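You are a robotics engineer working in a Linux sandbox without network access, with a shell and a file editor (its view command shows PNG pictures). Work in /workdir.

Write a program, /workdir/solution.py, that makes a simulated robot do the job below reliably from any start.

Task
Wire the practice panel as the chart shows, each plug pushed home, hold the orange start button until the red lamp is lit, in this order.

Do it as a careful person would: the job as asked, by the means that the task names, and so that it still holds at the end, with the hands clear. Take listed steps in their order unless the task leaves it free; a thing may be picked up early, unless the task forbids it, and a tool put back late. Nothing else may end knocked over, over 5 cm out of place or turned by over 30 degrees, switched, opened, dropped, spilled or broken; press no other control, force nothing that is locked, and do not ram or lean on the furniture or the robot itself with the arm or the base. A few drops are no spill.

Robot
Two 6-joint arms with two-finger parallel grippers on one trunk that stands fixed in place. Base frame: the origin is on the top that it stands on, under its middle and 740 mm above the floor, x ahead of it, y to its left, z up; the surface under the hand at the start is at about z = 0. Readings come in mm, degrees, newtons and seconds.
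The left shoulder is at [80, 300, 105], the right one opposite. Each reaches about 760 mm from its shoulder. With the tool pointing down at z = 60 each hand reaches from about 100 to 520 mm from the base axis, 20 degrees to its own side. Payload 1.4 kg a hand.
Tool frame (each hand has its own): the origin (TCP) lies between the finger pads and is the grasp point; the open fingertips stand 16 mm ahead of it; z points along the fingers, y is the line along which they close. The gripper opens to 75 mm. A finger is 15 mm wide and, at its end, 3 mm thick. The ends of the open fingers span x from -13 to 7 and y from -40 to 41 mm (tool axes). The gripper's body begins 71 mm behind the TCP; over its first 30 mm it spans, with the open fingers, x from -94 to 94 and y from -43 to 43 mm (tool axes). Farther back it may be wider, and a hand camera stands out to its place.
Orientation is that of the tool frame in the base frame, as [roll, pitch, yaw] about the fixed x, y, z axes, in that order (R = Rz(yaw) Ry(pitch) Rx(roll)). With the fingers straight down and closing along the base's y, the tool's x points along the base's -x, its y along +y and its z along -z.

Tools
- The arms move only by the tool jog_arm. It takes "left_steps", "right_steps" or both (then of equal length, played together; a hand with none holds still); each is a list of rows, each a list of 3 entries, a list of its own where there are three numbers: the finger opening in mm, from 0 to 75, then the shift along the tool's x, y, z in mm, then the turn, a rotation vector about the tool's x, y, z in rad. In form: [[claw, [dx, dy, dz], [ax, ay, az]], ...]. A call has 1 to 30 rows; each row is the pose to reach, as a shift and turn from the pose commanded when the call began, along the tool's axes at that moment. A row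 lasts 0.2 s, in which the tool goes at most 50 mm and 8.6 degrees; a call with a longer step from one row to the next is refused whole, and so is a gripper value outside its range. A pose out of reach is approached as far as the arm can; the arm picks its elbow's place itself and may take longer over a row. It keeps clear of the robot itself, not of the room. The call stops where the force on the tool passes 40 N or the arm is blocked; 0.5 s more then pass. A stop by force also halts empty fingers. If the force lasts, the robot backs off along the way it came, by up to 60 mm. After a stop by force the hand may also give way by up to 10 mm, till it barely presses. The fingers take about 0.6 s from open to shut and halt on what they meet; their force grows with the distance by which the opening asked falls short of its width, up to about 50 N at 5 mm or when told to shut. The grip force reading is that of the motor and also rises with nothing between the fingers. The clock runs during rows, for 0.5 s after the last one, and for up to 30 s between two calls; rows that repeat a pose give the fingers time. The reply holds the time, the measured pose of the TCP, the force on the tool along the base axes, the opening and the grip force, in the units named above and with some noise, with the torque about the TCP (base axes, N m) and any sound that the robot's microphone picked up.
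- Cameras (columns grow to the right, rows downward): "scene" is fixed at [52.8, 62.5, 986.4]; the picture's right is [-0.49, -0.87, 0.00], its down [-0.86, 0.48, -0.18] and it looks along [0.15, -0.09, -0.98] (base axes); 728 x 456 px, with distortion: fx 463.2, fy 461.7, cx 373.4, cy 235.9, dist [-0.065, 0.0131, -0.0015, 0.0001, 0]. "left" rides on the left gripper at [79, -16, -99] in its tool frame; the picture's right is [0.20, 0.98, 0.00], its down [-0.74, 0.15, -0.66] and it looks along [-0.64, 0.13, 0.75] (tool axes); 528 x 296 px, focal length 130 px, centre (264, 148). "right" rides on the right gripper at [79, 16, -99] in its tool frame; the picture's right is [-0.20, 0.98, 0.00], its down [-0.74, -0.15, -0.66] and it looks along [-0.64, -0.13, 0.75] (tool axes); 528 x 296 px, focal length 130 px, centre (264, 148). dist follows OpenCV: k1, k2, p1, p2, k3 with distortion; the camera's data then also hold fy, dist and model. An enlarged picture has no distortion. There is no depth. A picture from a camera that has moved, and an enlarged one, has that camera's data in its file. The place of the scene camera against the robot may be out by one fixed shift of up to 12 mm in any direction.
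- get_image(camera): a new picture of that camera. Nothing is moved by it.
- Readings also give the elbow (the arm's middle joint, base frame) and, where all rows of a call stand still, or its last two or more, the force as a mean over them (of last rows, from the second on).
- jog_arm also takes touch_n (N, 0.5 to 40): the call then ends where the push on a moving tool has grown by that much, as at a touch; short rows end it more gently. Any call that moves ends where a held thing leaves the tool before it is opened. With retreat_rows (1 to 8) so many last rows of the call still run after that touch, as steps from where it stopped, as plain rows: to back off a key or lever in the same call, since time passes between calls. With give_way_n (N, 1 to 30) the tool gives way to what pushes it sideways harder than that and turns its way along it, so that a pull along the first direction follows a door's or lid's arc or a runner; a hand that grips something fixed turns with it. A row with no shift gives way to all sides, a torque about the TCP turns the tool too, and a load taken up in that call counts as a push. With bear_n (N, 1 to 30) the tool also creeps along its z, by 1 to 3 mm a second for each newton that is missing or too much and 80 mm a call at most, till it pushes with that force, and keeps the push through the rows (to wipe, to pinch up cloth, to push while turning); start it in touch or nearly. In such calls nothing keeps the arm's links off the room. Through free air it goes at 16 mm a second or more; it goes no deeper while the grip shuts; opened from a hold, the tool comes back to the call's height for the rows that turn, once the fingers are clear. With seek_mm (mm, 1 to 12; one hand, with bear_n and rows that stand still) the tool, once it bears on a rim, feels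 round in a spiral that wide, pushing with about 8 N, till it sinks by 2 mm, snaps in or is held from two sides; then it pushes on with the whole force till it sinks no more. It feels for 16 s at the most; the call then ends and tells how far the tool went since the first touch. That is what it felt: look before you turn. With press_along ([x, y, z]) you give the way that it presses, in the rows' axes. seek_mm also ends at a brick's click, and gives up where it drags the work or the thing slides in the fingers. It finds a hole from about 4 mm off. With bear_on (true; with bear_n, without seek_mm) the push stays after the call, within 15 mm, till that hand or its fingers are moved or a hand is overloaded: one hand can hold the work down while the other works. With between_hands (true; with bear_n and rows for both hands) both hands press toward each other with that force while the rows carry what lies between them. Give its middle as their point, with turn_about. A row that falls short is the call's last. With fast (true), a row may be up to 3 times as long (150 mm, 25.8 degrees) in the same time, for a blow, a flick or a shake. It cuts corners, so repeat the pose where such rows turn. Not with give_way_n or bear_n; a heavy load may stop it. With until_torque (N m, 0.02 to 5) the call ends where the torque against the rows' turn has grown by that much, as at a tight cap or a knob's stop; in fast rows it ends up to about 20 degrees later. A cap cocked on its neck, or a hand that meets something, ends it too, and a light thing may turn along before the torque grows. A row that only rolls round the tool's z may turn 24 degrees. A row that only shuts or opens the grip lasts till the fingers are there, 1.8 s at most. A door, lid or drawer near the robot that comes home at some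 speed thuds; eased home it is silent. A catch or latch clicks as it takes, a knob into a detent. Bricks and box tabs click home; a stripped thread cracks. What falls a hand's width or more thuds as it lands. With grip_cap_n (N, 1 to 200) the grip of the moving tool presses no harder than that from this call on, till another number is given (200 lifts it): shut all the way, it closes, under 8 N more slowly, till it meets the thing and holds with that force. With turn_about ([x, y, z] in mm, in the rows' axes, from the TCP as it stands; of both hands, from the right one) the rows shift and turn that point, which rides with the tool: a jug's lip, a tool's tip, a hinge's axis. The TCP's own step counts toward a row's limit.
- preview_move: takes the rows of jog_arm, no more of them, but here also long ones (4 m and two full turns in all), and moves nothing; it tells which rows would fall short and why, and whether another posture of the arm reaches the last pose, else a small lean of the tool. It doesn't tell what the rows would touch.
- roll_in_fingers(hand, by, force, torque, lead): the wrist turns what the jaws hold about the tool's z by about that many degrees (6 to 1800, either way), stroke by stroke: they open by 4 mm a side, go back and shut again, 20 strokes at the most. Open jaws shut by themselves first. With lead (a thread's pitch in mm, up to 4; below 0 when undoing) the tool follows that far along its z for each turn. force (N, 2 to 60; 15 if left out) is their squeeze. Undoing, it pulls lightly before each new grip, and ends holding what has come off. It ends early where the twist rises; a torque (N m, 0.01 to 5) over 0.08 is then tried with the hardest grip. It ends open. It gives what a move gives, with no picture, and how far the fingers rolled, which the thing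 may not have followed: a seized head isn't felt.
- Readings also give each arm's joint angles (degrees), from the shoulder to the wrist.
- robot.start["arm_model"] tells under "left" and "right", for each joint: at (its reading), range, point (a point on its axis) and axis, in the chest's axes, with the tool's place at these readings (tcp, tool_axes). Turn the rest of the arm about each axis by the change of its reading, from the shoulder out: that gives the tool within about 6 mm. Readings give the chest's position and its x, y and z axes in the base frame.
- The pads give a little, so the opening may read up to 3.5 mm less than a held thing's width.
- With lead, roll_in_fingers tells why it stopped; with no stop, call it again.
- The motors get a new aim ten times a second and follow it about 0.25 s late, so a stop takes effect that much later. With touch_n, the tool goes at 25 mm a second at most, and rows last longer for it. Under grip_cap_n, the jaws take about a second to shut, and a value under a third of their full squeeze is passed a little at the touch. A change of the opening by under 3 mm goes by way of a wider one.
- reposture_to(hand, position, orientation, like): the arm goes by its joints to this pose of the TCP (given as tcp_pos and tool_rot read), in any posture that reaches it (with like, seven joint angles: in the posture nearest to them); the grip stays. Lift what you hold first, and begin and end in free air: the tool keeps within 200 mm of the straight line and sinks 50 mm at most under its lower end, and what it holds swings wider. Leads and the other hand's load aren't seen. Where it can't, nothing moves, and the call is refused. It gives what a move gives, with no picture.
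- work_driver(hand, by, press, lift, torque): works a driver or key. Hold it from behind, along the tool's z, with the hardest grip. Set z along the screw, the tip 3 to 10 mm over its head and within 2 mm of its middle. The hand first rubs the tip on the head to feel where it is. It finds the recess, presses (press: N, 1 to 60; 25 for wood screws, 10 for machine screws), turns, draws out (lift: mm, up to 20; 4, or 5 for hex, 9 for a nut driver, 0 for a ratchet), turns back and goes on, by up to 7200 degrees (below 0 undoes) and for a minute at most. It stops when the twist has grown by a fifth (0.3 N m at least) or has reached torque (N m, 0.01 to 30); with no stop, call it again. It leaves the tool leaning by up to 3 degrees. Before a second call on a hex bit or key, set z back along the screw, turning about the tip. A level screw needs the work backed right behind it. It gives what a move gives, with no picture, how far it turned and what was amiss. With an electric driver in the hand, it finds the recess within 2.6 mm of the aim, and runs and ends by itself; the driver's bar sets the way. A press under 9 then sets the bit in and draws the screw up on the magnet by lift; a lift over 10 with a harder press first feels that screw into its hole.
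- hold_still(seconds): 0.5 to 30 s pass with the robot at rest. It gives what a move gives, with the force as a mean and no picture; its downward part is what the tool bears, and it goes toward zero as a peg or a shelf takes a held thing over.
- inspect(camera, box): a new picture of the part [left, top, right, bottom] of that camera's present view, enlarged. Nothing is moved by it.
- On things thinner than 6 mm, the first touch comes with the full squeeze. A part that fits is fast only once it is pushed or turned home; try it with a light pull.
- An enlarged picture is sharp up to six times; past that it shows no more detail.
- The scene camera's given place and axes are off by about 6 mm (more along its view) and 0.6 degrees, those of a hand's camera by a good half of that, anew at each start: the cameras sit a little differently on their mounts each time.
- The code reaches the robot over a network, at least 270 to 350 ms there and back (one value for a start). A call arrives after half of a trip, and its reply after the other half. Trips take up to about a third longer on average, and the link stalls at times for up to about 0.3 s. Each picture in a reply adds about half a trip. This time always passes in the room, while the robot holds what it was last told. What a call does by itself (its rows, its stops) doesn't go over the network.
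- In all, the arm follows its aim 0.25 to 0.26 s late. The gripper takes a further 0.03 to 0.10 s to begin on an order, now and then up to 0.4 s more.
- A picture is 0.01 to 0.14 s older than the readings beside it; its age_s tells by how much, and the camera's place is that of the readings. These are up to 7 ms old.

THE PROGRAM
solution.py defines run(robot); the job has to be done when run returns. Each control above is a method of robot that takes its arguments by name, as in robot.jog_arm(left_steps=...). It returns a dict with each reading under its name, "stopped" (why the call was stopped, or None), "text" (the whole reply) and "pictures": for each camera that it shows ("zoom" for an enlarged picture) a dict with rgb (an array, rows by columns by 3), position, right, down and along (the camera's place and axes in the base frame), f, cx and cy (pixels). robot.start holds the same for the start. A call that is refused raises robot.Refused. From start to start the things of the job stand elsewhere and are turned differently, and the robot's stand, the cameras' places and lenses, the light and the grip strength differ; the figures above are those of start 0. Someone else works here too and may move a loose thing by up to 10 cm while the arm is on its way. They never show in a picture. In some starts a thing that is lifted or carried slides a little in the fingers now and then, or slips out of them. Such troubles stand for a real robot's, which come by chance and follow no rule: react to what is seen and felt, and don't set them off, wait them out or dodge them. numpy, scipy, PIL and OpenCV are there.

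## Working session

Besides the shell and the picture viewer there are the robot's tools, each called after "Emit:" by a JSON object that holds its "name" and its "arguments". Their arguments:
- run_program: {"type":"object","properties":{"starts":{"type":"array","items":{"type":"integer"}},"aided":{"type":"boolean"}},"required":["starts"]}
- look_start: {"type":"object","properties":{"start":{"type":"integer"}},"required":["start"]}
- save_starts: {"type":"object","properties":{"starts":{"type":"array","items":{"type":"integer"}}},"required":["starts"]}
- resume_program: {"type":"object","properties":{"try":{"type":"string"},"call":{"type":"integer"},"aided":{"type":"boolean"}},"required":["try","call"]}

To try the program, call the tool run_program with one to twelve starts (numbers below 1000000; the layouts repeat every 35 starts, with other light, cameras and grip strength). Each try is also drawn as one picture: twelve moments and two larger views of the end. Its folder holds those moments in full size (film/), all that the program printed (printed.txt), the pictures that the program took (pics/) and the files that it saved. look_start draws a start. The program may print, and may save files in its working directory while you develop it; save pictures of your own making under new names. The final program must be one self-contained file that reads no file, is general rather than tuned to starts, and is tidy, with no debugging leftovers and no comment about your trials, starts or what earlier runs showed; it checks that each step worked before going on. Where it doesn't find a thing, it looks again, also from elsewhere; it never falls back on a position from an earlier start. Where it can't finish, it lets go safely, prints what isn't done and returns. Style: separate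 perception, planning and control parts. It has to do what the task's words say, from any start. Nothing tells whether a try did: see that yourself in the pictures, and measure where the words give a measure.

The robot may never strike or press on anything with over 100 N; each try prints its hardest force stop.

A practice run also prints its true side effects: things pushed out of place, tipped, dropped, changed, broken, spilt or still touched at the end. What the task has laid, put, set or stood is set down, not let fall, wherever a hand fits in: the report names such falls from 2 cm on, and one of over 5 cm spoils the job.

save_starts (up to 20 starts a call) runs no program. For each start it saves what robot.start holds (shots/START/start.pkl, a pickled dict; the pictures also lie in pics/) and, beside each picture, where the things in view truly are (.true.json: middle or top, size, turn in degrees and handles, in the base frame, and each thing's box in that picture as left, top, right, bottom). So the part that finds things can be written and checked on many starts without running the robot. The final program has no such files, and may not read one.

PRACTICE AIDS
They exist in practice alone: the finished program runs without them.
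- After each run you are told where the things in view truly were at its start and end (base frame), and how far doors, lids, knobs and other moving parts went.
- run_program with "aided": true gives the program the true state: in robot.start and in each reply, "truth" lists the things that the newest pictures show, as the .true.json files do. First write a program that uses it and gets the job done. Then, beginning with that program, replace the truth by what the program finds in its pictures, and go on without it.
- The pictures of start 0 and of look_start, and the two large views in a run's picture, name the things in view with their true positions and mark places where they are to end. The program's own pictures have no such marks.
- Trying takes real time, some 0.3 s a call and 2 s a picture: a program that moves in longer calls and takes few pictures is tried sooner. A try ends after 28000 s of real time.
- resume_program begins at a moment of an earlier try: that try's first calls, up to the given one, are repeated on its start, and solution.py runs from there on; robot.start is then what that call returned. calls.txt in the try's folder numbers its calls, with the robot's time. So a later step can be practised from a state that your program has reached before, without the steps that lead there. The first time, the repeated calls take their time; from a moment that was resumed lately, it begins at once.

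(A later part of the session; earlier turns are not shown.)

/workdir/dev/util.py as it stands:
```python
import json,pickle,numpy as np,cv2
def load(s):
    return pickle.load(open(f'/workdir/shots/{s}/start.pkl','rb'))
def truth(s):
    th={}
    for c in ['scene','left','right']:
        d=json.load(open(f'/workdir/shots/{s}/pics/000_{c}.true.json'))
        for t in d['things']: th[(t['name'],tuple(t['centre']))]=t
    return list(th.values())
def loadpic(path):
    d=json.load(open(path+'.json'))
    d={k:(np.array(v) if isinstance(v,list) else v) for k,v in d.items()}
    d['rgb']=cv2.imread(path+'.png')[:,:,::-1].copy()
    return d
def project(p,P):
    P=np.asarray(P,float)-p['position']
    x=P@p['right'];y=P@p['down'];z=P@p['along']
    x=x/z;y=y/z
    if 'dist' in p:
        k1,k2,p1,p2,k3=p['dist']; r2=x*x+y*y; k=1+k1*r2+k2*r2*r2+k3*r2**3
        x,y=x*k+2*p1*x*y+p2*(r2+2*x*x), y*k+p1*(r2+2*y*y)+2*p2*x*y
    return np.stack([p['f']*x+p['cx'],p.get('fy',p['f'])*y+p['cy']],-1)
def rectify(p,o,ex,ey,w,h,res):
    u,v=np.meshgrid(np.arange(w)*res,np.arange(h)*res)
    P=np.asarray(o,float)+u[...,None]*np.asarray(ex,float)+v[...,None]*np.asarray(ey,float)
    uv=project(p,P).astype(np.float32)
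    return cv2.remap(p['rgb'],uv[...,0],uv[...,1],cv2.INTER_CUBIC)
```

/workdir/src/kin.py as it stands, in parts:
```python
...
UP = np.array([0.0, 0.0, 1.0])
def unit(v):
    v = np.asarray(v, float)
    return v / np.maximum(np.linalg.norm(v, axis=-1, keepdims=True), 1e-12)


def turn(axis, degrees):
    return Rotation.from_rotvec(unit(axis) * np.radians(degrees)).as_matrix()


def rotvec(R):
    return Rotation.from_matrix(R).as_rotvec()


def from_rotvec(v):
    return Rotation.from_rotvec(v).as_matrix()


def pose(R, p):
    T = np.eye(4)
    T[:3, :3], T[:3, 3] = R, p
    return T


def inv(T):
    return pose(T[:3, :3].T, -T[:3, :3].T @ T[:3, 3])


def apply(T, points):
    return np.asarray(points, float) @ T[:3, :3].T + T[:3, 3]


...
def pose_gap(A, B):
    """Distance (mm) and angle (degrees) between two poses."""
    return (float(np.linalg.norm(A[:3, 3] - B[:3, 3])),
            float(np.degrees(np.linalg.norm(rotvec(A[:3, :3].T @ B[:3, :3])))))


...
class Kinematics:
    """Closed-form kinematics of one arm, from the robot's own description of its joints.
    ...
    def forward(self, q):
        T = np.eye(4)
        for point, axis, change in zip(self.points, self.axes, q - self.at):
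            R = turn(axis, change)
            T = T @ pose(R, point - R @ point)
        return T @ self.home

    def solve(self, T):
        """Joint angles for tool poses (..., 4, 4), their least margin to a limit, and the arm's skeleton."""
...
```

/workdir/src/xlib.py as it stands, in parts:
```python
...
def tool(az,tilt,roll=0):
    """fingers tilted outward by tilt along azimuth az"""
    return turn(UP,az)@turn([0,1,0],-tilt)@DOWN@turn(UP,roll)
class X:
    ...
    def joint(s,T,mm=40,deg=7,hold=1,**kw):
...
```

View /workdir/dev/v.png

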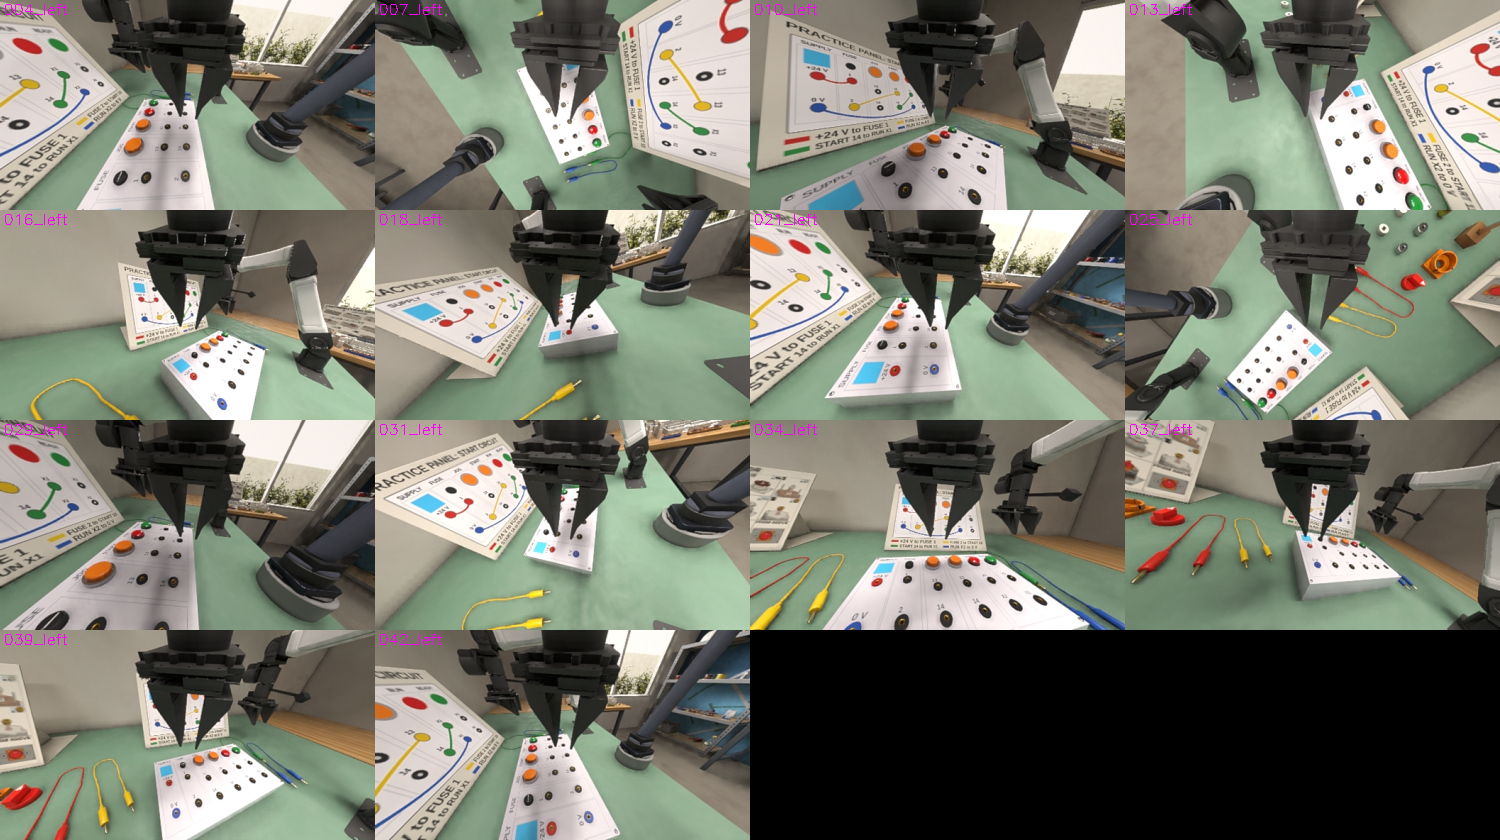

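```bash
cd /workdir
cat > src/vis.py <<'E'
from kin import *
import cv2
from scipy.optimize import least_squares


class View:
    """A picture as a pinhole camera with a pose (columns: right, down, along)."""

    def __init__(self, picture):
        self.rgb = np.ascontiguousarray(picture['rgb'], np.uint8)
        self.f = float(picture['f'])
        self.centre = np.array([picture['cx'], picture['cy']], float) - 0.5
        if 'dist' in picture:
            matrix = lambda fy: np.array([[self.f, 0, self.centre[0]], [0, fy, self.centre[1]], [0, 0, 1]])
            self.rgb = cv2.undistort(self.rgb, matrix(picture['fy']), np.array(picture['dist']), None, matrix(self.f))
        u, _, vt = np.linalg.svd(np.array([picture[k] for k in ('right', 'down', 'along')], float).T)
        self.read = pose(u @ vt, picture['position'])
        self.pose = self.read.copy()
        self.size = np.array(self.rgb.shape[1::-1])

    @property
    def eye(self):
        return self.pose[:3, 3]

    def project(self, points, camera=None):
        camera = self.pose if camera is None else camera
        p = (np.asarray(points, float) - camera[:3, 3]) @ camera[:3, :3]
        return self.f * p[..., :2] / np.maximum(p[..., 2:], 1e-3) + self.centre

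    def rays(self, pixels):
        xy = (np.asarray(pixels, float) - self.centre) / self.f
        return unit(np.concatenate([xy, np.ones_like(xy[..., :1])], -1)) @ self.pose[:3, :3].T

    def on_level(self, pixels, z):
        rays = self.rays(pixels)
        return self.eye + rays * ((z - self.eye[2]) / np.minimum(rays[..., 2], -1e-3))[..., None]

    def shows(self, pixels, border=1):
        return ((pixels >= border) & (pixels <= self.size - 1 - border)).all(-1)

    def sample(self, pixels, image=None):
        image = self.rgb if image is None else image
        flat = np.clip(np.asarray(pixels, np.float32).reshape(-1, 2), -9, 9999)
        grid = np.resize(flat, (len(flat) // 1024 + 1, 1024, 2))
        values = cv2.remap(image, grid, None, cv2.INTER_LINEAR, borderMode=cv2.BORDER_REPLICATE)
        return values.reshape(-1, *image.shape[2:])[:len(flat)].reshape(*np.shape(pixels)[:-1], *image.shape[2:])


def nudged(T, change):
    """T turned about its own origin by change[:3] (rad) and shifted by change[3:]."""
    return pose(from_rotvec(change[:3]) @ T[:3, :3], T[:3, 3] + change[3:])


def colour_name(rgb, white):
    r, g, b = np.asarray(rgb, float) / np.maximum(white, 1)
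    top, low = max(r, g, b), min(r, g, b)
    if top - low < 0.14 or top - low < 0.3 * top:
        return 'dark' if top < 0.75 else 'white'
    hue = np.degrees(np.arctan2(np.sqrt(3) * (g - b), 2 * r - g - b)) % 360
    names = [(13, 'red'), (37, 'orange'), (75, 'yellow'), (175, 'green'), (207, 'cyan'), (290, 'blue'), (361, 'red')]
    return next(name for limit, name in names if hue < limit)


def find_spots(view):
    """Compact dark or coloured spots on a white ground: (pixel, radius, colour name)."""
    grey = view.rgb.min(2)
    found = []
    for level in range(36, 215, 16):
        contours, _ = cv2.findContours((grey < level).astype(np.uint8), cv2.RETR_LIST, cv2.CHAIN_APPROX_NONE)
        for contour in contours:
            if not 6 <= len(contour) <= 900 or cv2.contourArea(contour, True) > 0:
                continue
            x, y, w, h = cv2.boundingRect(contour)
            if x == 0 or y == 0 or x + w >= view.size[0] or y + h >= view.size[1] or min(w, h) < 2:
                continue
            mask = cv2.drawContours(np.zeros((h, w), np.uint8), [contour - [x, y]], 0, 1, -1)
            m = cv2.moments(mask, True)
            spread = np.array([[m['mu20'], m['mu11']], [m['mu11'], m['mu02']]]) / m['m00'] + np.eye(2) / 12
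            values, axes = np.linalg.eigh(spread)
            radii = 2 * np.sqrt(values)
            if m['m00'] < 0.9 * np.pi * radii.prod() or radii[1] > 6 * radii[0]:
                continue
            middle = np.array([x + m['m10'] / m['m00'], y + m['m01'] / m['m00']])
            outside = view.sample(middle + (CIRCLE * (1.3 * radii + 1.5)) @ axes.T).astype(float)
            inside = np.median(view.sample(middle + (CIRCLE * 0.62 * radii) @ axes.T), 0)
            white = np.median(outside[np.argsort(outside.min(1))[len(CIRCLE) // 3:]], 0)
            if white.min() < 0.78 * white.max() or inside.min() > 0.72 * white.min():
                continue
            off_middle = abs(level - (inside.min() + white.min()) / 2)
            found.append((off_middle, middle, np.sqrt(radii.prod()), colour_name(inside, white)))
    spots = []
    for _, middle, radius, name in sorted(found, key=lambda s: s[0]):
        if all(np.hypot(*(middle - other)) > 0.7 * min(radius, r) + 0.5 or max(radius, r) > 1.8 * min(radius, r)
               for other, r, _ in spots):
            spots.append((middle, radius, name))
    return spots


CIRCLE = np.stack([np.cos(np.arange(16) * np.pi / 8), np.sin(np.arange(16) * np.pi / 8)], 1)

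# The panel's frame: origin on the table under its middle, x away from the operator, y to the left.
PANEL_HALF, PANEL_TOP, SOCKET_TOP, SOCKET_RADIUS = np.array([85.0, 150.0]), 52.0, 55.0, 7.5
SOCKETS = {'+24 V': (13, 122), '0 V': (-47, 122), 'FUSE 1': (13, 76), 'FUSE 2': (-47, 76),
           'JOG 13': (-7.5, 27), 'JOG 14': (-51.5, 27), 'START 13': (-7.5, -25), 'START 14': (-51.5, -25),
           'RUN X1': (-7.5, -75), 'RUN X2': (-51.5, -75), 'READY X1': (-7.5, -122), 'READY X2': (-51.5, -122)}
# name: x, y, radius, foot, top, colour
FITTINGS = {'fuse': (48, 76, 8, 52, 62, 'dark'), 'jog': (48, 27, 13.5, 58, 66, 'orange'),
            'start': (48, -25, 13.5, 58, 66, 'orange'), 'run': (48, -75, 14.5, 52, 62, 'red'),
            'ready': (48, -122, 14.5, 52, 62, 'green'), 'supply': (48, 122, 17, 52, 52, 'cyan')}
ROUND_PARTS = {**{name: (x, y, SOCKET_RADIUS, PANEL_TOP, SOCKET_TOP, {'+24 V': 'red', '0 V': 'blue'}.get(name, 'dark'))
                  for name, (x, y) in SOCKETS.items()}, **FITTINGS}


class Board:
    """A flat pattern of spots: their places in its own frame, radii, colours, and its face's normal."""

    def __init__(self, points, radii, colours, normal):
        self.points, self.radii = np.array(points, float), np.array(radii, float)
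        self.colours, self.normal = np.array(colours), np.array(normal, float)

    def match(self, view, spots, place, camera, slack):
        """Pairs (part, spot) that agree in colour, size and position; slack is in mm at the board."""
        points = apply(place, self.points)
        local = apply(inv(camera), points)
        distance = np.linalg.norm(local, axis=1)
        seen = unit(np.c_[(spots['pixels'] - view.centre) / view.f, np.ones(len(spots['radii']))])
        miss = np.linalg.norm(unit(local)[:, None] - seen, axis=2) * distance[:, None]
        slant = np.abs(unit(points - camera[:3, 3]) @ (place[:3, :3] @ self.normal))
        radius = self.radii * view.f / distance * np.sqrt((slant + 0.15) / np.maximum(unit(local)[:, 2], 0.1) ** 3)
        ratio = (spots['radii'] + 0.5) / (radius[:, None] + 0.5)
        miss[(self.colours[:, None] != spots['colours']) | (ratio < 0.62) | (ratio > 1.45)] = np.inf
        nearest = miss.argmin(1)
        parts = np.flatnonzero((miss.min(1) < slack) & (miss.argmin(0)[nearest] == np.arange(len(points))))
        return parts, nearest[parts], float(np.sum(1 - 0.6 * miss[parts, nearest[parts]] / slack))

    def fit_camera(self, view, spots, place, camera, slack, doubt):
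        """The camera pose near view.pose (doubt: degrees, mm) that explains the spots best."""
        weights = np.repeat([1 / np.radians(doubt[0]), 1 / doubt[1]], 3)
        change = np.r_[rotvec(camera[:3, :3] @ view.pose[:3, :3].T), camera[:3, 3] - view.eye]
        for factor in (1.0, 0.6):
            parts, hits, _ = self.match(view, spots, place, nudged(view.pose, change), slack * factor)
            points, noise = apply(place, self.points[parts]), 0.3 + 0.04 * spots['radii'][hits, None]

            def errors(c):
                miss = (view.project(points, nudged(view.pose, c)) - spots['pixels'][hits]) / noise
                return np.r_[miss.ravel(), c * weights]
            change = least_squares(errors, change, loss='soft_l1', x_scale=1 / weights, max_nfev=25).x
        camera = nudged(view.pose, change)
        return camera, self.match(view, spots, place, camera, slack * 0.4)[2]

    def search(self, view, spots):
        """Where the board stands on the table, from a camera whose pose is roughly known; or None."""
        tries = []
        options = [(i, view.on_level(spots['pixels'][j], self.points[i, 2])[:2])
                   for i, j in zip(*np.nonzero(self.colours[:, None] == spots['colours'])) if self.colours[i] != 'dark']
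        for a, (i, p) in enumerate(options):
            for k, q in options[:a]:
                model = self.points[k, :2] - self.points[i, :2]
                if np.hypot(*model) < 40 or not 0.85 < np.hypot(*(q - p)) / np.hypot(*model) < 1.18:
                    continue
                R = turn(UP, np.degrees(np.arctan2(*(q - p)[::-1]) - np.arctan2(*model[::-1])))
                place = pose(R, np.r_[(p + q) / 2, 0] - R @ ((self.points[i] + self.points[k]) / 2 * [1, 1, 0]))
                tries.append((self.match(view, spots, place, view.pose, 14)[2], place))
        results = [(*self.fit_camera(view, spots, place, view.pose, 14, view.doubt), place)
                   for _, place in sorted(tries, key=lambda t: -t[0])[:4]]
        return max(results, key=lambda r: r[1], default=(None, 0, None))

    def locate_camera(self, view, spots, place):
        """The camera's true pose from the board at a known place, and how many spots agree."""
        reach = 15 + 2.5 * np.radians(view.doubt[0]) * np.linalg.norm(place[:3, 3] - view.eye)
        points = apply(place, self.points)
        model, seen = unit(points - view.eye), view.rays(spots['pixels'])
        near = np.linalg.norm(model[:, None] - seen, axis=2) * np.linalg.norm(points - view.eye, axis=1)[:, None]
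        tries = []
        for i, j in zip(*np.nonzero((near < reach) & (self.colours[:, None] == spots['colours']))):
            camera = nudged(view.pose, np.r_[np.cross(seen[j], model[i]), 0, 0, 0])
            tries.append((self.match(view, spots, place, camera, 16)[2], camera))
        results = [self.fit_camera(view, spots, place, camera, 16, view.doubt)
                   for _, camera in sorted(tries, key=lambda t: -t[0])[:3]]
        return max(results, key=lambda r: r[1], default=(None, 0))


def spot_table(view):
    spots = find_spots(view) or [(np.full(2, -999.0), 1.0, 'none')]
    return dict(zip(('pixels', 'radii', 'colours'), map(np.array, zip(*spots))))


PANEL = Board([(x, y, (foot + top) / 2) for x, y, _, foot, top, _ in ROUND_PARTS.values()],
              [part[2] for part in ROUND_PARTS.values()], [part[5] for part in ROUND_PARTS.values()], UP)
E
cat > dev/t1.py <<'E'
import sys,time; sys.path.insert(0,'/workdir/src')
from util import *; from vis import *
np.set_printoptions(precision=1,suppress=True,linewidth=200)
def true_panel(s):
    t=truth(s)
    b=np.array([x for x in t if x['name']=='orange start button'][0]['centre']); l=[x for x in t if x['name']=='red run lamp'][0]
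    R=turn(UP,l['yaw']+90); return pose(R,b*[1,1,0]-R@[48,-25,0])
if __name__=='__main__':
  out=[]
  for s in range(35):
    v=View(load(s)['pictures']['scene']); v.doubt=(1,12)
    t=time.time(); sp=spot_table(v); t1=time.time()-t
    cam,score,place=PANEL.search(v,sp)
    P=true_panel(s)
    out.append('%d:%.0f(%s)'%(s,score,'-' if place is None else '%.0f,%.1f'%pose_gap(P,place)))
  print(' '.join(out),t1,time.time()-t)
  for s in [8,15,33]:
    D=pickle.load(open(f'/workdir/runs/012_start{s}/cal.pkl','rb')); P=true_panel(s); out=[]
    for r in D['rec']:
        v=View(r['pic']); v.doubt=(4,8); t=time.time(); sp=spot_table(v)
        cam,score=PANEL.locate_camera(v,sp,P)
        out.append('%.0f(%s)'%(score,'-' if cam is None else '%.0f,%.1f'%pose_gap(cam,v.read)))
    print(' '.join(out),time.time()-t)
E
cd dev; python3 t1.py
```

```text
0:15(8,0.5) 1:17(17,0.7) 2:13(14,0.6) 3:17(18,0.6) 4:17(3,0.4) 5:17(16,0.2) 6:17(16,0.6) 7:17(16,0.9) 8:17(5,0.2) 9:17(10,0.4) 10:17(4,1.0) 11:17(15,0.5) 12:17(4,0.4) 13:17(1,0.5) 14:17(9,0.3) 15:17(8,0.0) 16:17(10,0.3) 17:17(12,0.3) 18:17(3,0.0) 19:17(3,0.4) 20:17(27,0.2) 21:17(4,0.6) 22:17(9,0.2) 23:16(20,0.7) 24:17(11,0.1) 25:17(9,0.7) 26:17(18,0.4) 27:17(6,0.3) 28:17(8,0.2) 29:16(23,0.1) 30:17(17,0.0) 31:17(1,0.5) 32:17(14,0.2) 33:17(9,0.2) 34:17(10,0.9) 0.15433144569396973 0.18805599212646484
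12(4,3.6) 11(7,2.7) 11(6,3.2) 13(12,2.8) 15(3,2.7) 6(6,2.9) 10(6,2.8) 17(11,2.9) 9(6,3.7) 7(5,2.5) 16(12,2.8) 14(6,2.9) 17(5,2.7) 14(4,3.1) 16(7,3.4) 13(4,2.0) 14(6,2.1) 13(4,2.7) 13(5,3.3) 16(8,2.1) 9(6,3.5) 14(4,3.2) 11(2,3.6) 16(4,3.7) 16(3,3.1) 16(6,3.4) 16(6,3.6) 14(2,3.2) 0.1245417594909668
11(20,4.5) 11(11,2.7) 11(19,4.6) 14(10,4.0) 15(11,3.9) 6(13,4.0) 11(19,4.1) 17(12,3.3) 11(22,4.6) 5(16,4.0) 15(19,5.9) 14(12,4.4) 17(15,4.6) 14(19,4.1) 15(22,5.1) 12(8,5.0) 11(6,5.7) 14(15,5.8) 15(24,5.0) 16(21,5.7) 7(24,4.3) 13(23,5.3) 12(29,4.8) 15(29,5.6) 17(22,5.3) 16(22,5.3) 16(24,5.3) 11(19,4.9) 0.15010714530944824
13(5,2.1) 10(16,3.1) 12(9,2.0) 14(16,2.6) 15(10,2.4) 6(8,1.7) 12(5,2.4) 16(17,3.1) 11(5,2.0) 10(7,1.0) 16(14,1.5) 16(10,2.2) 17(14,1.9) 14(7,2.7) 16(10,3.7) 13(6,3.4) 14(6,3.7) 13(7,3.8) 13(9,3.6) 17(10,3.5) 8(9,4.1) 14(9,3.9) 11(11,4.3) 15(9,4.5) 16(11,4.0) 16(13,4.4) 15(13,4.1) 14(10,4.2) 0.1236572265625
```

```bash
cd /workdir; cat >> src/vis.py <<'E'


def find_edges(view, image, pixels, normals, reach):
    """Where image rises most steeply along each normal, within reach pixels: offsets and steps."""
    steps = np.arange(-reach - 1.5, reach + 1.75, 0.5)
    along = np.stack([-normals[:, 1], normals[:, 0]], 1)
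    profile = sum(view.sample(pixels[:, None] + k * along[:, None] + steps[:, None] * normals[:, None], image)
                  for k in (-0.7, 0, 0.7)) / 3
    rise = profile[:, 4:] - profile[:, :-4]
    best = (rise[:, 1:-1] * (1 - 0.4 * (steps[3:-3] / (reach + 1)) ** 2)).argmax(1) + 1
    before, peak, after = (rise[np.arange(len(best)), best + k] for k in (-1, 0, 1))
    fraction = np.clip(0.5 * (after - before) / np.maximum(2 * peak - before - after, 1e-6), -1, 1)
    is_peak = (peak >= before) & (peak >= after) & view.shows(pixels, 2)
    return steps[best + 2] + 0.5 * fraction, peak * is_peak


def edge_normals(view, points, tangents, outwards, camera=None):
    """Pixels of points on an outline and the outline's unit normals in the picture."""
    pixels = view.project(points, camera)
    along = unit(view.project(points + 0.05 * tangents, camera) - pixels)
    normals = np.stack([along[:, 1], -along[:, 0]], 1)
    side = ((view.project(points + 0.05 * outwards, camera) - pixels) * normals).sum(1)
    return pixels, normals * np.where(side < 0, -1, 1)[:, None]


def round_outline(part, eye, count=28):
    """Silhouette of an upright disc: points, tangents, outward directions, and which face the eye."""
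    x, y, radius, foot, top = part[:5]
    angles = np.arange(count) * 2 * np.pi / count
    out = np.stack([np.cos(angles), np.sin(angles), 0 * angles], 1)
    near = out[:, :2] @ (eye[:2] - [x, y]) > radius
    return np.array([x, y, 0]) + radius * out + np.where(near, foot, top)[:, None] * UP, np.cross(UP, out), out, near


def square_outline(middle, half, count):
    sides = []
    for out in np.array([[1.0, 0, 0], [-1, 0, 0], [0, 1, 0], [0, -1, 0]]):
        along = np.cross(UP, out)
        points = middle + (out + np.linspace(-0.85, 0.85, count)[:, None] * along) * np.r_[half, 0]
        sides.append((points, np.tile(along, (count, 1)), np.tile(out, (count, 1))))
    return tuple(map(np.concatenate, zip(*sides)))


def panel_outline(eye, skip=()):
    """The panel's dark-to-light edges as seen from eye (all in the panel's frame)."""
    pieces = [round_outline(ROUND_PARTS[name], eye)[:3] for name in SOCKETS if name not in skip]
    for name in ('fuse', 'run', 'ready'):
        *outline, near = round_outline(ROUND_PARTS[name], eye)
        pieces.append(tuple(a[near] for a in outline))
    pieces.append(square_outline(np.array([*FITTINGS['supply'][:2], PANEL_TOP]), [15, 15], 6))
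    points, tangents, outwards = square_outline(PANEL_TOP * UP, PANEL_HALF, 16)
    pieces.append((points, tangents, -outwards))
    return tuple(map(np.concatenate, zip(*pieces)))


def refine_on_panel(view, place, camera, skip=(), reaches=(2.0, 1.0), doubt=(3.0, 10.0)):
    """Sharpen a camera pose on the panel's edges (reaches in mm). Gives the pose and the count of edges that fit."""
    image = np.log(view.rgb.min(2).astype(np.float32) + 20)
    weights = np.repeat([1 / np.radians(doubt[0]), 1 / doubt[1]], 3)
    start, change, fitting = camera, np.zeros(6), 0
    for reach in reaches:
        points, tangents, outwards = panel_outline(apply(inv(place), camera[:3, 3]), skip)
        points, tangents, outwards = apply(place, points), tangents @ place[:3, :3].T, outwards @ place[:3, :3].T
        pixels, normals = edge_normals(view, points, tangents, outwards, camera)
        keep = view.shows(pixels, 3) & ((points - camera[:3, 3]) @ camera[:3, 2] > 15)
        if keep.sum() < 20:
            return camera, 0
        scale = view.f / np.median(np.linalg.norm(points[keep] - camera[:3, 3], axis=1))
        offsets, steps = find_edges(view, image, pixels[keep], normals[keep], np.ceil(1 + reach * scale))
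        good = np.flatnonzero(keep)[steps > 0.15]
        points, normals = points[good], normals[good]
        targets = pixels[good] + offsets[steps > 0.15, None] * normals
        noise = 0.25 + 0.08 * scale

        def errors(c):
            return np.r_[((view.project(points, nudged(start, c)) - targets) * normals).sum(1) / noise, c * weights]
        result = least_squares(errors, change, loss='cauchy', x_scale=1 / weights, max_nfev=20)
        change, fitting = result.x, int((np.abs(result.fun[:-6]) < 2).sum())
        camera = nudged(start, change)
        view.last = (points, normals, targets, result.fun[:-6])
    return camera, fitting
E
cat > solution.py <<'E'
import sys,os; sys.path.insert(0,'/workdir/src')
from xlib import *
def run(robot):
    A={h:X(robot,h) for h in ['left','right']}
    b=[t for t in robot.start['truth'] if t['name']=='orange start button'][0]['centre']
    c=np.array([b[0]-48,b[1]+25,52.]); rec=[]
    for h,s in [('left',1),('right',-1)]:
        a=A[h]; park=pose(tool(20*s,40),[300,380*s,240])
        a.joint(pose(tool(0,30),[360,300*s,200]),claw=20)
        for az,tilt,P in [(-30,25,[330,100,170]),(-80,30,[290,40,170]),(0,45,[300,40,150]),(-60,50,[310,110,130])]:
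            a.joint(pose(tool(az*s,tilt),np.array(P)*[1,s,1]+[0,10,0]),hold=3)
            for box in ([132,0,396,148],[44,0,264,123],[264,0,484,123]):
                rec.append(dict(h=h,q=a.q,T=a.T,pic=robot.inspect(camera=h,box=box)['pictures']['zoom']))
            rec.append(dict(h=h,q=a.q,T=a.T,pic=robot.get_image(camera=h)['pictures'][h]))
        a.joint(park)
    sc=robot.get_image(camera='scene')['pictures']['scene']
    for P,w in [(c,240),([540,0,130],380)]:
        u=project(sc,P); rec.append(dict(h='scene',pic=robot.inspect(camera='scene',box=[int(u[0]-w/2),int(max(0,u[1]-w*.31)),int(u[0]+w/2),int(u[1]+w*.31)])['pictures']['zoom']))
    pickle.dump(dict(rec=rec,c=c,start=robot.start,scene=sc),open('cal.pkl','wb'))
E
```

```text
(no output)
```

Emit:
{"name": "run_program", "arguments": {"starts": [10], "aided": true}}

```text
start 10: the program ran to its end; ended at 59 s after 47 calls; force stops 0; side effects: none; picture: runs/013_start10/film.png
truly, at the start (base frame, mm): red lead middle [463.0, 371.0, 3.0]; red plug middle [342.0, 372.0, 6.0], turned -79.0 degrees; red plug middle [351.0, 325.0, 6.0], turned -79.0 degrees; yellow lead middle [257.0, 178.0, 3.0]; yellow plug middle [157.0, 206.0, 6.0], turned -117.0 degrees; yellow plug middle [136.0, 163.0, 6.0], turned -117.0 degrees; green lead middle [260.0, -178.0, 3.0]; green plug middle [139.0, -177.0, 6.0], turned -79.0 degrees; green plug middle [148.0, -224.0, 6.0], turned -79.0 degrees; blue lead middle [390.0, -339.0, 3.0]; blue plug middle [270.0, -317.0, 6.0], turned -89.0 degrees; blue plug middle [271.0, -365.0, 6.0], turned -89.0 degrees; orange start button middle [333.0, -15.0, 62.0], slid to -0.0 (shut 0.0, open 4.0); red run lamp middle [333.0, -65.0, 58.0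], turned -90.0 degrees; red pointer knob middle [400.0, 445.0, 16.0], turned -90.0 degrees; steel thumb nut middle [315.0, 485.0, 7.0], turned -90.0 degrees
truly, at the end (base frame, mm): red lead middle [463.0, 371.0, 3.0]; red plug middle [342.0, 372.0, 6.0], turned -79.0 degrees; red plug middle [351.0, 325.0, 6.0], turned -79.0 degrees; yellow lead middle [257.0, 178.0, 3.0]; yellow plug middle [157.0, 206.0, 6.0], turned -117.0 degrees; yellow plug middle [136.0, 163.0, 6.0], turned -117.0 degrees; green lead middle [260.0, -178.0, 3.0]; green plug middle [139.0, -177.0, 6.0], turned -79.0 degrees; green plug middle [148.0, -224.0, 6.0], turned -79.0 degrees; blue lead middle [390.0, -339.0, 3.0]; blue plug middle [270.0, -317.0, 6.0], turned -89.0 degrees; blue plug middle [271.0, -365.0, 6.0], turned -89.0 degrees; orange start button middle [333.0, -15.0, 62.0], slid to -0.0 (shut 0.0, open 4.0); red run lamp middle [333.0, -65.0, 58.0], turned -90.0 degrees; steel thumb nut middle [315.0, 485.0, 7.0], turned -90.0 degrees; red pointer knob middle [400.0, 445.0, 16.0], turned -90.0 degrees
truly, parts that move: orange start button slides from 0 (shut) to 4 (open) mm: -0 at the start, -0 to -0 on the way, -0 at the end; orange jog button slides from 0 (shut) to 4 (open) mm: -0 at the start, -0 to -0 on the way, -0 at the end
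```

```bash
cd /workdir; cat > dev/ba.py <<'E'
from t1 import *
import vis
np.set_printoptions(precision=2)
D=pickle.load(open('/workdir/runs/013_start10/cal.pkl','rb')); P=true_panel(10)
names=list(SOCKETS)
x0=np.r_[np.array([SOCKETS[n] for n in names]).ravel(),7.5,55,48,76,8,48,-75,48,-122,14.5,48,122,15,85,150]
def outline(x,eye):
    pcs=[round_outline((x[2*i],x[2*i+1],x[24],52,x[25]),eye)[:3] for i in range(12)]
    for p in [(x[26],x[27],x[28],52,52),(x[29],x[30],x[33],52,52),(x[31],x[32],x[33],52,52)]:
        pcs.append(round_outline(p,eye)[:3])
    pcs.append(square_outline(np.array([x[34],x[35],52]),[x[36]]*2,6))
    a,b,c=square_outline(52*UP,x[37:39],16); pcs.append((a,b,-c))
    return tuple(map(np.concatenate,zip(*pcs)))
V=[]
for r in D['rec'][:-1]:
    v=View(r['pic']); v.doubt=(4,12); cam,sc=PANEL.locate_camera(v,spot_table(v),P)
    if sc<4: continue
    cam,n=refine_on_panel(v,P,cam); V.append([v,inv(P)@cam])
print(len(V))
x=x0.copy()
for it in range(3):
    obs=[]
    for v,cam in V:
        eye=cam[:3,3]; pts,tg,out=outline(x,eye); pix,nr=edge_normals(v,pts,tg,out,cam)
        keep=v.shows(pix,3)&((pts-eye)@cam[:3,2]>15); keep[336:420]&=np.concatenate([round_outline(ROUND_PARTS[n],eye)[3] for n in('fuse','run','ready')])
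        scale=v.f/np.median(np.linalg.norm(pts[keep]-eye,axis=1))
        off,st=find_edges(v,v.rgb.min(2).astype(np.float32),pix[keep],nr[keep],np.ceil(1+scale))
        g=np.flatnonzero(keep)[st>15]; obs.append((g,nr[g],pix[g]+off[st>15,None]*nr[g],0.25+0.08*scale))
    def res1(k,x,c):
        g,n,t,s=obs[k]; v,cam=V[k]
        return ((v.project(outline(x,cam[:3,3])[0][g],nudged(cam,c))-t)*n).sum(1)/s
    rows=[];rs=[]
    for k in range(len(V)):
        r0=res1(k,x,np.zeros(6)); J=np.zeros((len(r0),39+6*len(V)))
        for j in range(39): e=np.zeros(39); e[j]=1e-4; J[:,j]=(res1(k,x+e,np.zeros(6))-r0)/1e-4
        for j in range(6): e=np.zeros(6); e[j]=1e-5; J[:,39+6*k+j]=(res1(k,x,e)-r0)/1e-5
        rows.append(J); rs.append(r0)
    J=np.vstack(rows); r=np.concatenate(rs); J[np.abs(J).max(1)>1e5]=0; w=1/(1+r**2)
    pr=np.r_[np.ones(39)*0.5,np.ones(6*len(V))*1e-3]; pr[38]=1e6
    d=-np.linalg.solve(J.T@(J*w[:,None])+np.diag(pr),J.T@(w*r)); x+=d[:39]
    for k in range(len(V)): V[k][1]=nudged(V[k][1],d[39+6*k:45+6*k])
    print(np.median(np.abs(r)))
print(x[:24].reshape(-1,2).T,x[24:])
v,cam=V[-1]; v.pose=cam
c=View(D['rec'][-1]['pic']); 
# chart rectified
ch=D['rec'][-1]['pic']; cv2.imwrite('/workdir/dev/v.png',ch['rgb'][:,:,::-1])
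E
cd dev; python3 ba.py
```

```text
24
1.103168286349717
0.4572652762188927
0.46515400500439785
[[  12.06  -47.67   12.05  -47.78   -7.92  -51.8    -7.9   -51.87   -7.94  -51.88   -7.95  -51.9 ]
 [ 122.02  122.02   76.15   76.25   27.23   27.28  -24.75  -24.7   -74.83  -74.77 -121.88 -121.75]] [   7.46   54.16   47.89   76.21    8.13   47.99  -74.78   47.99 -121.84   14.21   47.97  121.96   14.94   84.81  150.  ]
```

View /workdir/dev/v.png

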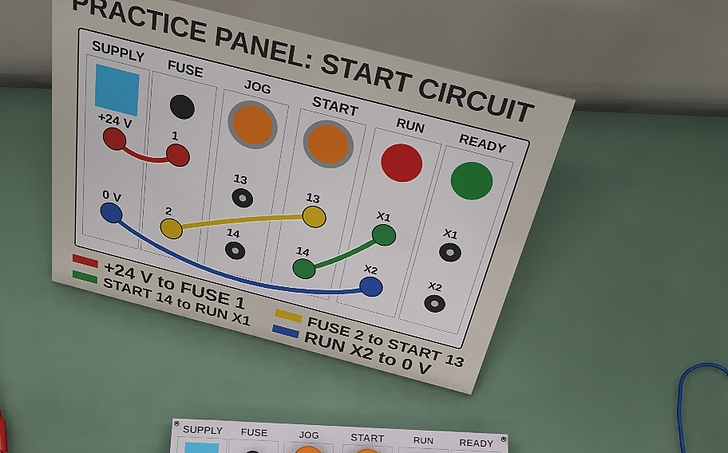

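```bash
cd /workdir; sed -i "s/(13, 122)/(12, 122)/; s/(-47, /(-48, /g; s/(13, 76)/(12, 76)/; s/(-7.5, /(-8, /g; s/(-51.5, /(-52, /g; s/52.0, 55.0, 7.5/52.0, 54.3, 7.5/; s/14.5, 52, 62/14.2, 52, 62/g" src/vis.py; cat > dev/chart.py <<'E'
from t1 import *
np.set_printoptions(precision=2)
D=pickle.load(open('/workdir/runs/013_start10/cal.pkl','rb')); P=true_panel(10)
v=View(D['rec'][-2]['pic']); v.doubt=(1,12); cam,sc=PANEL.locate_camera(v,spot_table(v),P); cam,n=refine_on_panel(v,P,cam,doubt=(1,10))
c=View(D['rec'][-1]['pic']); c.pose=cam
sp=spot_table(c)
guess={'supply':(117,90),'fuse':(182,106),'jog':(253,124),'start':(328,144),'run':(401,162),'ready':(471,180),'JOG 13':(242,198),'JOG 14':(235,250),'READY X1':(450,252),'READY X2':(434,303),'+24 V':(114,139),'0 V':(111,212),'RUN X2':(371,286)}
px=[];md=[]
for n,g in guess.items():
    d=np.linalg.norm(sp['pixels']-g,axis=1); j=d.argmin(); px.append(sp['pixels'][j] if d[j]<3 else g); md.append(ROUND_PARTS[n][:2]); print(n,d[j].round(1),sp['colours'][j],sp['radii'][j].round(1),end='; ')
px=np.array(px,float); md=np.array(md,float)
def pts(x,uv):
    k,tilt,s0,yaw,x0,y0=x[:6]; s=s0+k*uv[:,0]; y=k*uv[:,1]
    return np.stack([s*np.cos(tilt),y,s*np.sin(tilt)],1)@turn(UP,yaw).T+[x0,y0,0]
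def err(x):
    cs=np.array([[-x[2]/x[0],210/x[0]],[-x[2]/x[0],-210/x[0]],[(x[6]-x[2])/x[0],-210/x[0]]])
    return np.r_[(c.project(pts(x,md))-px).ravel(),(c.project(pts(x,cs))-[[52,281],[470,394],[575,100]]).ravel()]
r=least_squares(err,[1.25,1.1,150,0,440,0,297]); print('\n',r.x,np.degrees(r.x[1]),np.abs(r.fun).max())
print([t for t in truth(10) if 'chart' in t['name']])
E
cat > dev/err.py <<'E'
from t1 import *
np.set_printoptions(precision=2)
import os
if not os.path.exists('cams.pkl'):
    out={}
    for s in [8,15,33]:
        D=pickle.load(open(f'/workdir/runs/012_start{s}/cal.pkl','rb')); P=true_panel(s)
        for r in D['rec']:
            v=View(r['pic']); v.doubt=(4,15); cam,score=PANEL.locate_camera(v,spot_table(v),P)
            cam2,n=refine_on_panel(v,P,cam)
            if score>8: out.setdefault((s,r['h']),[]).append((r['q'],r['T'],v.read,cam2,n,pose_gap(cam,cam2)))
    pickle.dump(out,open('cams.pkl','wb'))
out=pickle.load(open('cams.pkl','rb'))
am=load(8)['arm_model']
def frames(k,q):
    T=np.eye(4); pts=[];ax=[]
    for point,axis,ch in zip(k.points,k.axes,q-k.at):
        pts.append(apply(T,point)); ax.append(T[:3,:3]@axis)
        R=turn(axis,ch); T=T@pose(R,point-R@point)
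    return np.array(pts),np.array(ax),T@k.home
def grav(k,q):
    p,a,T=frames(k,q)
    masses=[(1,(p[1]+p[2])/2,1.47),(2,(p[2]+p[3])/2,0.98),(3,(p[3]+p[4])/2,0.47),(4,apply(T,[-44,0,-166]),0.4),(5,apply(T,[-40,0,-100]),0.75)]
    return np.array([sum(a[j]@np.cross(c-p[j],-UP*9.81*m)/1000 for l,c,m in masses if l>=j) for j in range(6)])
if __name__=='__main__':
  for (s,h),L in out.items():
    k=Kinematics(am[h],np.array([0,0,105.]))
    print(s,h,'fk-vs-read',np.max([pose_gap(k.forward(q),T) for q,T,*_ in L],0), 'mount',np.mean([(inv(T)@rd)[:3,3] for q,T,rd,*_ in L],0),'blob-vs-edge',np.max([l[5] for l in L],0))
    for mode in ['off','off+mount','off+mount+flex','off+mount+flex+play']:
        def err(x):
            e=[]
            for q,T,rd,cam,*_ in L:
                g=grav(k,q)
                dq=x[:6]+('flex' in mode)*x[12:18]*g+('play' in mode)*x[18:24]*np.tanh(g/0.1)
                M=inv(T)@rd
                if 'mount' in mode: M=nudged(M,np.r_[np.radians(x[6:9]),x[9:12]])
                Cm=k.forward(q+dq)@inv(k.forward(q))@T@M
                e.append(np.r_[np.degrees(rotvec(cam[:3,:3]@Cm[:3,:3].T))*4,cam[:3,3]-Cm[:3,3]])
            return np.r_[np.ravel(e),x[:6]/3,x[6:9]/0.4,x[9:12]/3,x[12:24]/1]
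        r=least_squares(err,np.zeros(24)); e=r.fun[:-24].reshape(-1,6)
        print('  %-20s'%mode,'rms deg %.2f mm %.1f'%(np.sqrt((e[:,:3]**2).sum(1).mean())/4,np.sqrt((e[:,3:]**2).sum(1).mean())),r.x[:6],r.x[6:12] if mode.endswith('play') else '',r.x[13:18] if 'flex' in mode else '',r.x[19:] if 'play' in mode else '')
E
cd dev; python3 chart.py; python3 err.py
```

```text
supply 0.8 cyan 24.5; fuse 0.6 dark 12.2; jog 0.9 orange 20.3; start 0.5 orange 20.4; run 0.5 red 19.8; ready 0.5 green 19.9; JOG 13 0.5 dark 10.1; JOG 14 0.4 dark 9.4; READY X1 0.3 dark 10.3; READY X2 0.3 dark 9.7; +24 V 49.5 cyan 24.5; 0 V 18.8 dark 3.9; RUN X2 0.6 blue 10.7; 
 [  1.26   1.06 156.24 -13.46 473.79  89.43 303.18] 60.54244061367869 1.1479148691353203
[]
8 left fk-vs-read [0.61 0.14] mount [ 78.88 -16.3  -99.51] blob-vs-edge [9.   1.97]
  off                  rms deg 0.74 mm 4.3 [-1.03  2.21 -0.83  2.06  0.5   0.14]   
  off+mount            rms deg 0.62 mm 3.3 [-1.23  1.63 -1.06  2.71  0.37  0.06]   
  off+mount+flex       rms deg 0.60 mm 2.9 [-1.19  2.21 -3.32  3.02  0.34  0.05]  [-0.13  0.4  -0.81  0.2   0.07] 
  off+mount+flex+play  rms deg 0.55 mm 2.8 [-1.22  2.2  -3.6   2.9   0.29  0.03] [ 0.05  0.57 -0.05 -2.38  1.23  4.01] [-0.03  0.51 -0.8  -0.13  0.04] [-0.53 -0.4   0.22  0.12  0.42]
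8 right fk-vs-read [0.51 0.14] mount [ 78.61  16.52 -99.24] blob-vs-edge [10.29  2.06]
  off                  rms deg 0.75 mm 3.5 [ 0.55  0.31  0.38  0.18  2.11 -0.98]   
  off+mount            rms deg 0.70 mm 3.2 [ 0.58  0.49  0.12  0.17  1.9  -0.95]   
  off+mount+flex       rms deg 0.57 mm 3.2 [ 0.66  0.21 -3.13  0.39  2.15 -0.85]  [ 0.05  0.6  -0.57 -1.68  0.08] 
  off+mount+flex+play  rms deg 0.57 mm 3.1 [ 0.69 -0.01 -2.5   0.3   2.17 -0.82] [ 0.2   0.16  0.    1.31 -0.11 -0.42] [ 0.01  0.53 -0.36 -2.41  0.05] [ 0.42 -0.28  0.    0.22  0.48]
15 left fk-vs-read [0.66 0.14] mount [ 79.02 -16.33 -99.55] blob-vs-edge [9.93 2.13]
  off                  rms deg 1.16 mm 6.8 [-2.44  2.93 -2.71  5.83  0.02 -3.31]   
  off+mount            rms deg 1.14 mm 6.3 [-2.41  3.18 -2.67  5.36  0.13 -3.25]   
  off+mount+flex       rms deg 1.02 mm 4.8 [-2.32  4.85 -5.71  6.   -0.05 -3.27]  [-0.37  0.55 -1.81  1.02  0.03] 
  off+mount+flex+play  rms deg 0.99 mm 4.6 [-2.35  4.84 -5.97  5.79 -0.07 -3.3 ] [ 0.33  0.57  0.09  2.97 -0.77 -2.29] [-0.26  0.7  -1.81  0.9   0.01] [-0.64 -0.66  0.31  0.04  0.06]
15 right fk-vs-read [0.62 0.17] mount [ 78.91  16.76 -99.5 ] blob-vs-edge [12.35  2.6 ]
  off                  rms deg 1.52 mm 10.5 [ 2.56 -1.71  2.24 -5.06  0.92  4.  ]   
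  off+mount            rms deg 1.32 mm 9.8 [ 2.43 -1.99  3.82 -6.66  0.39  3.75]   
  off+mount+flex       rms deg 1.19 mm 8.2 [ 2.68 -4.21  3.57 -7.29  0.58  4.16]  [0.48 0.07 1.18 0.52 0.08] 
  off+mount+flex+play  rms deg 1.16 mm 8.2 [ 2.74 -4.49  4.31 -7.78  0.61  4.23] [ 0.57  0.65  0.11 -4.62 -0.42 -5.69] [ 0.41 -0.15  1.44 -0.61  0.06] [0.63 0.48 0.4  0.34 0.6 ]
33 left fk-vs-read [0.52 0.15] mount [ 77.9  -16.19 -98.25] blob-vs-edge [17.93  3.35]
  off                  rms deg 1.29 mm 8.4 [ 0.39 -1.1  -0.3   1.02  0.16 -0.41]   
  off+mount            rms deg 1.18 mm 6.4 [ 1.01 -0.33  0.27 -0.94  0.62  0.21]   
  off+mount+flex       rms deg 1.12 mm 6.2 [ 0.95 -0.5   4.55 -1.93  0.59  0.2 ]  [ 0.03 -0.78  2.18  0.47  0.29] 
  off+mount+flex+play  rms deg 1.06 mm 6.1 [ 0.93 -0.49  3.61 -0.97  0.52  0.18] [ 0.32  0.53 -0.02  5.97 -0.32 -6.07] [ 0.14 -0.71  2.27 -1.23  0.19] [-0.55  0.4  -0.83  0.49  1.93]
33 right fk-vs-read [0.59 0.12] mount [ 78.78  16.62 -99.35] blob-vs-edge [8.72 1.96]
  off                  rms deg 1.06 mm 4.7 [ 2.31 -0.05  0.54 -1.05  3.52  1.07]   
  off+mount            rms deg 0.73 mm 3.4 [ 1.64  0.03  0.65 -1.29  3.06  0.3 ]   
  off+mount+flex       rms deg 0.66 mm 3.3 [ 1.71 -0.59 -0.43 -1.26  3.19  0.41]  [ 0.13  0.2  -0.1  -0.53  0.03] 
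  off+mount+flex+play  rms deg 0.60 mm 3.2 [ 1.78 -0.81  0.4  -1.79  3.21  0.48] [ 0.28  0.23 -0.16 -1.29  4.55 -0.88] [ 0.07  0.05  0.05 -2.11  0.03] [0.55 0.04 0.52 0.49 0.32]
```

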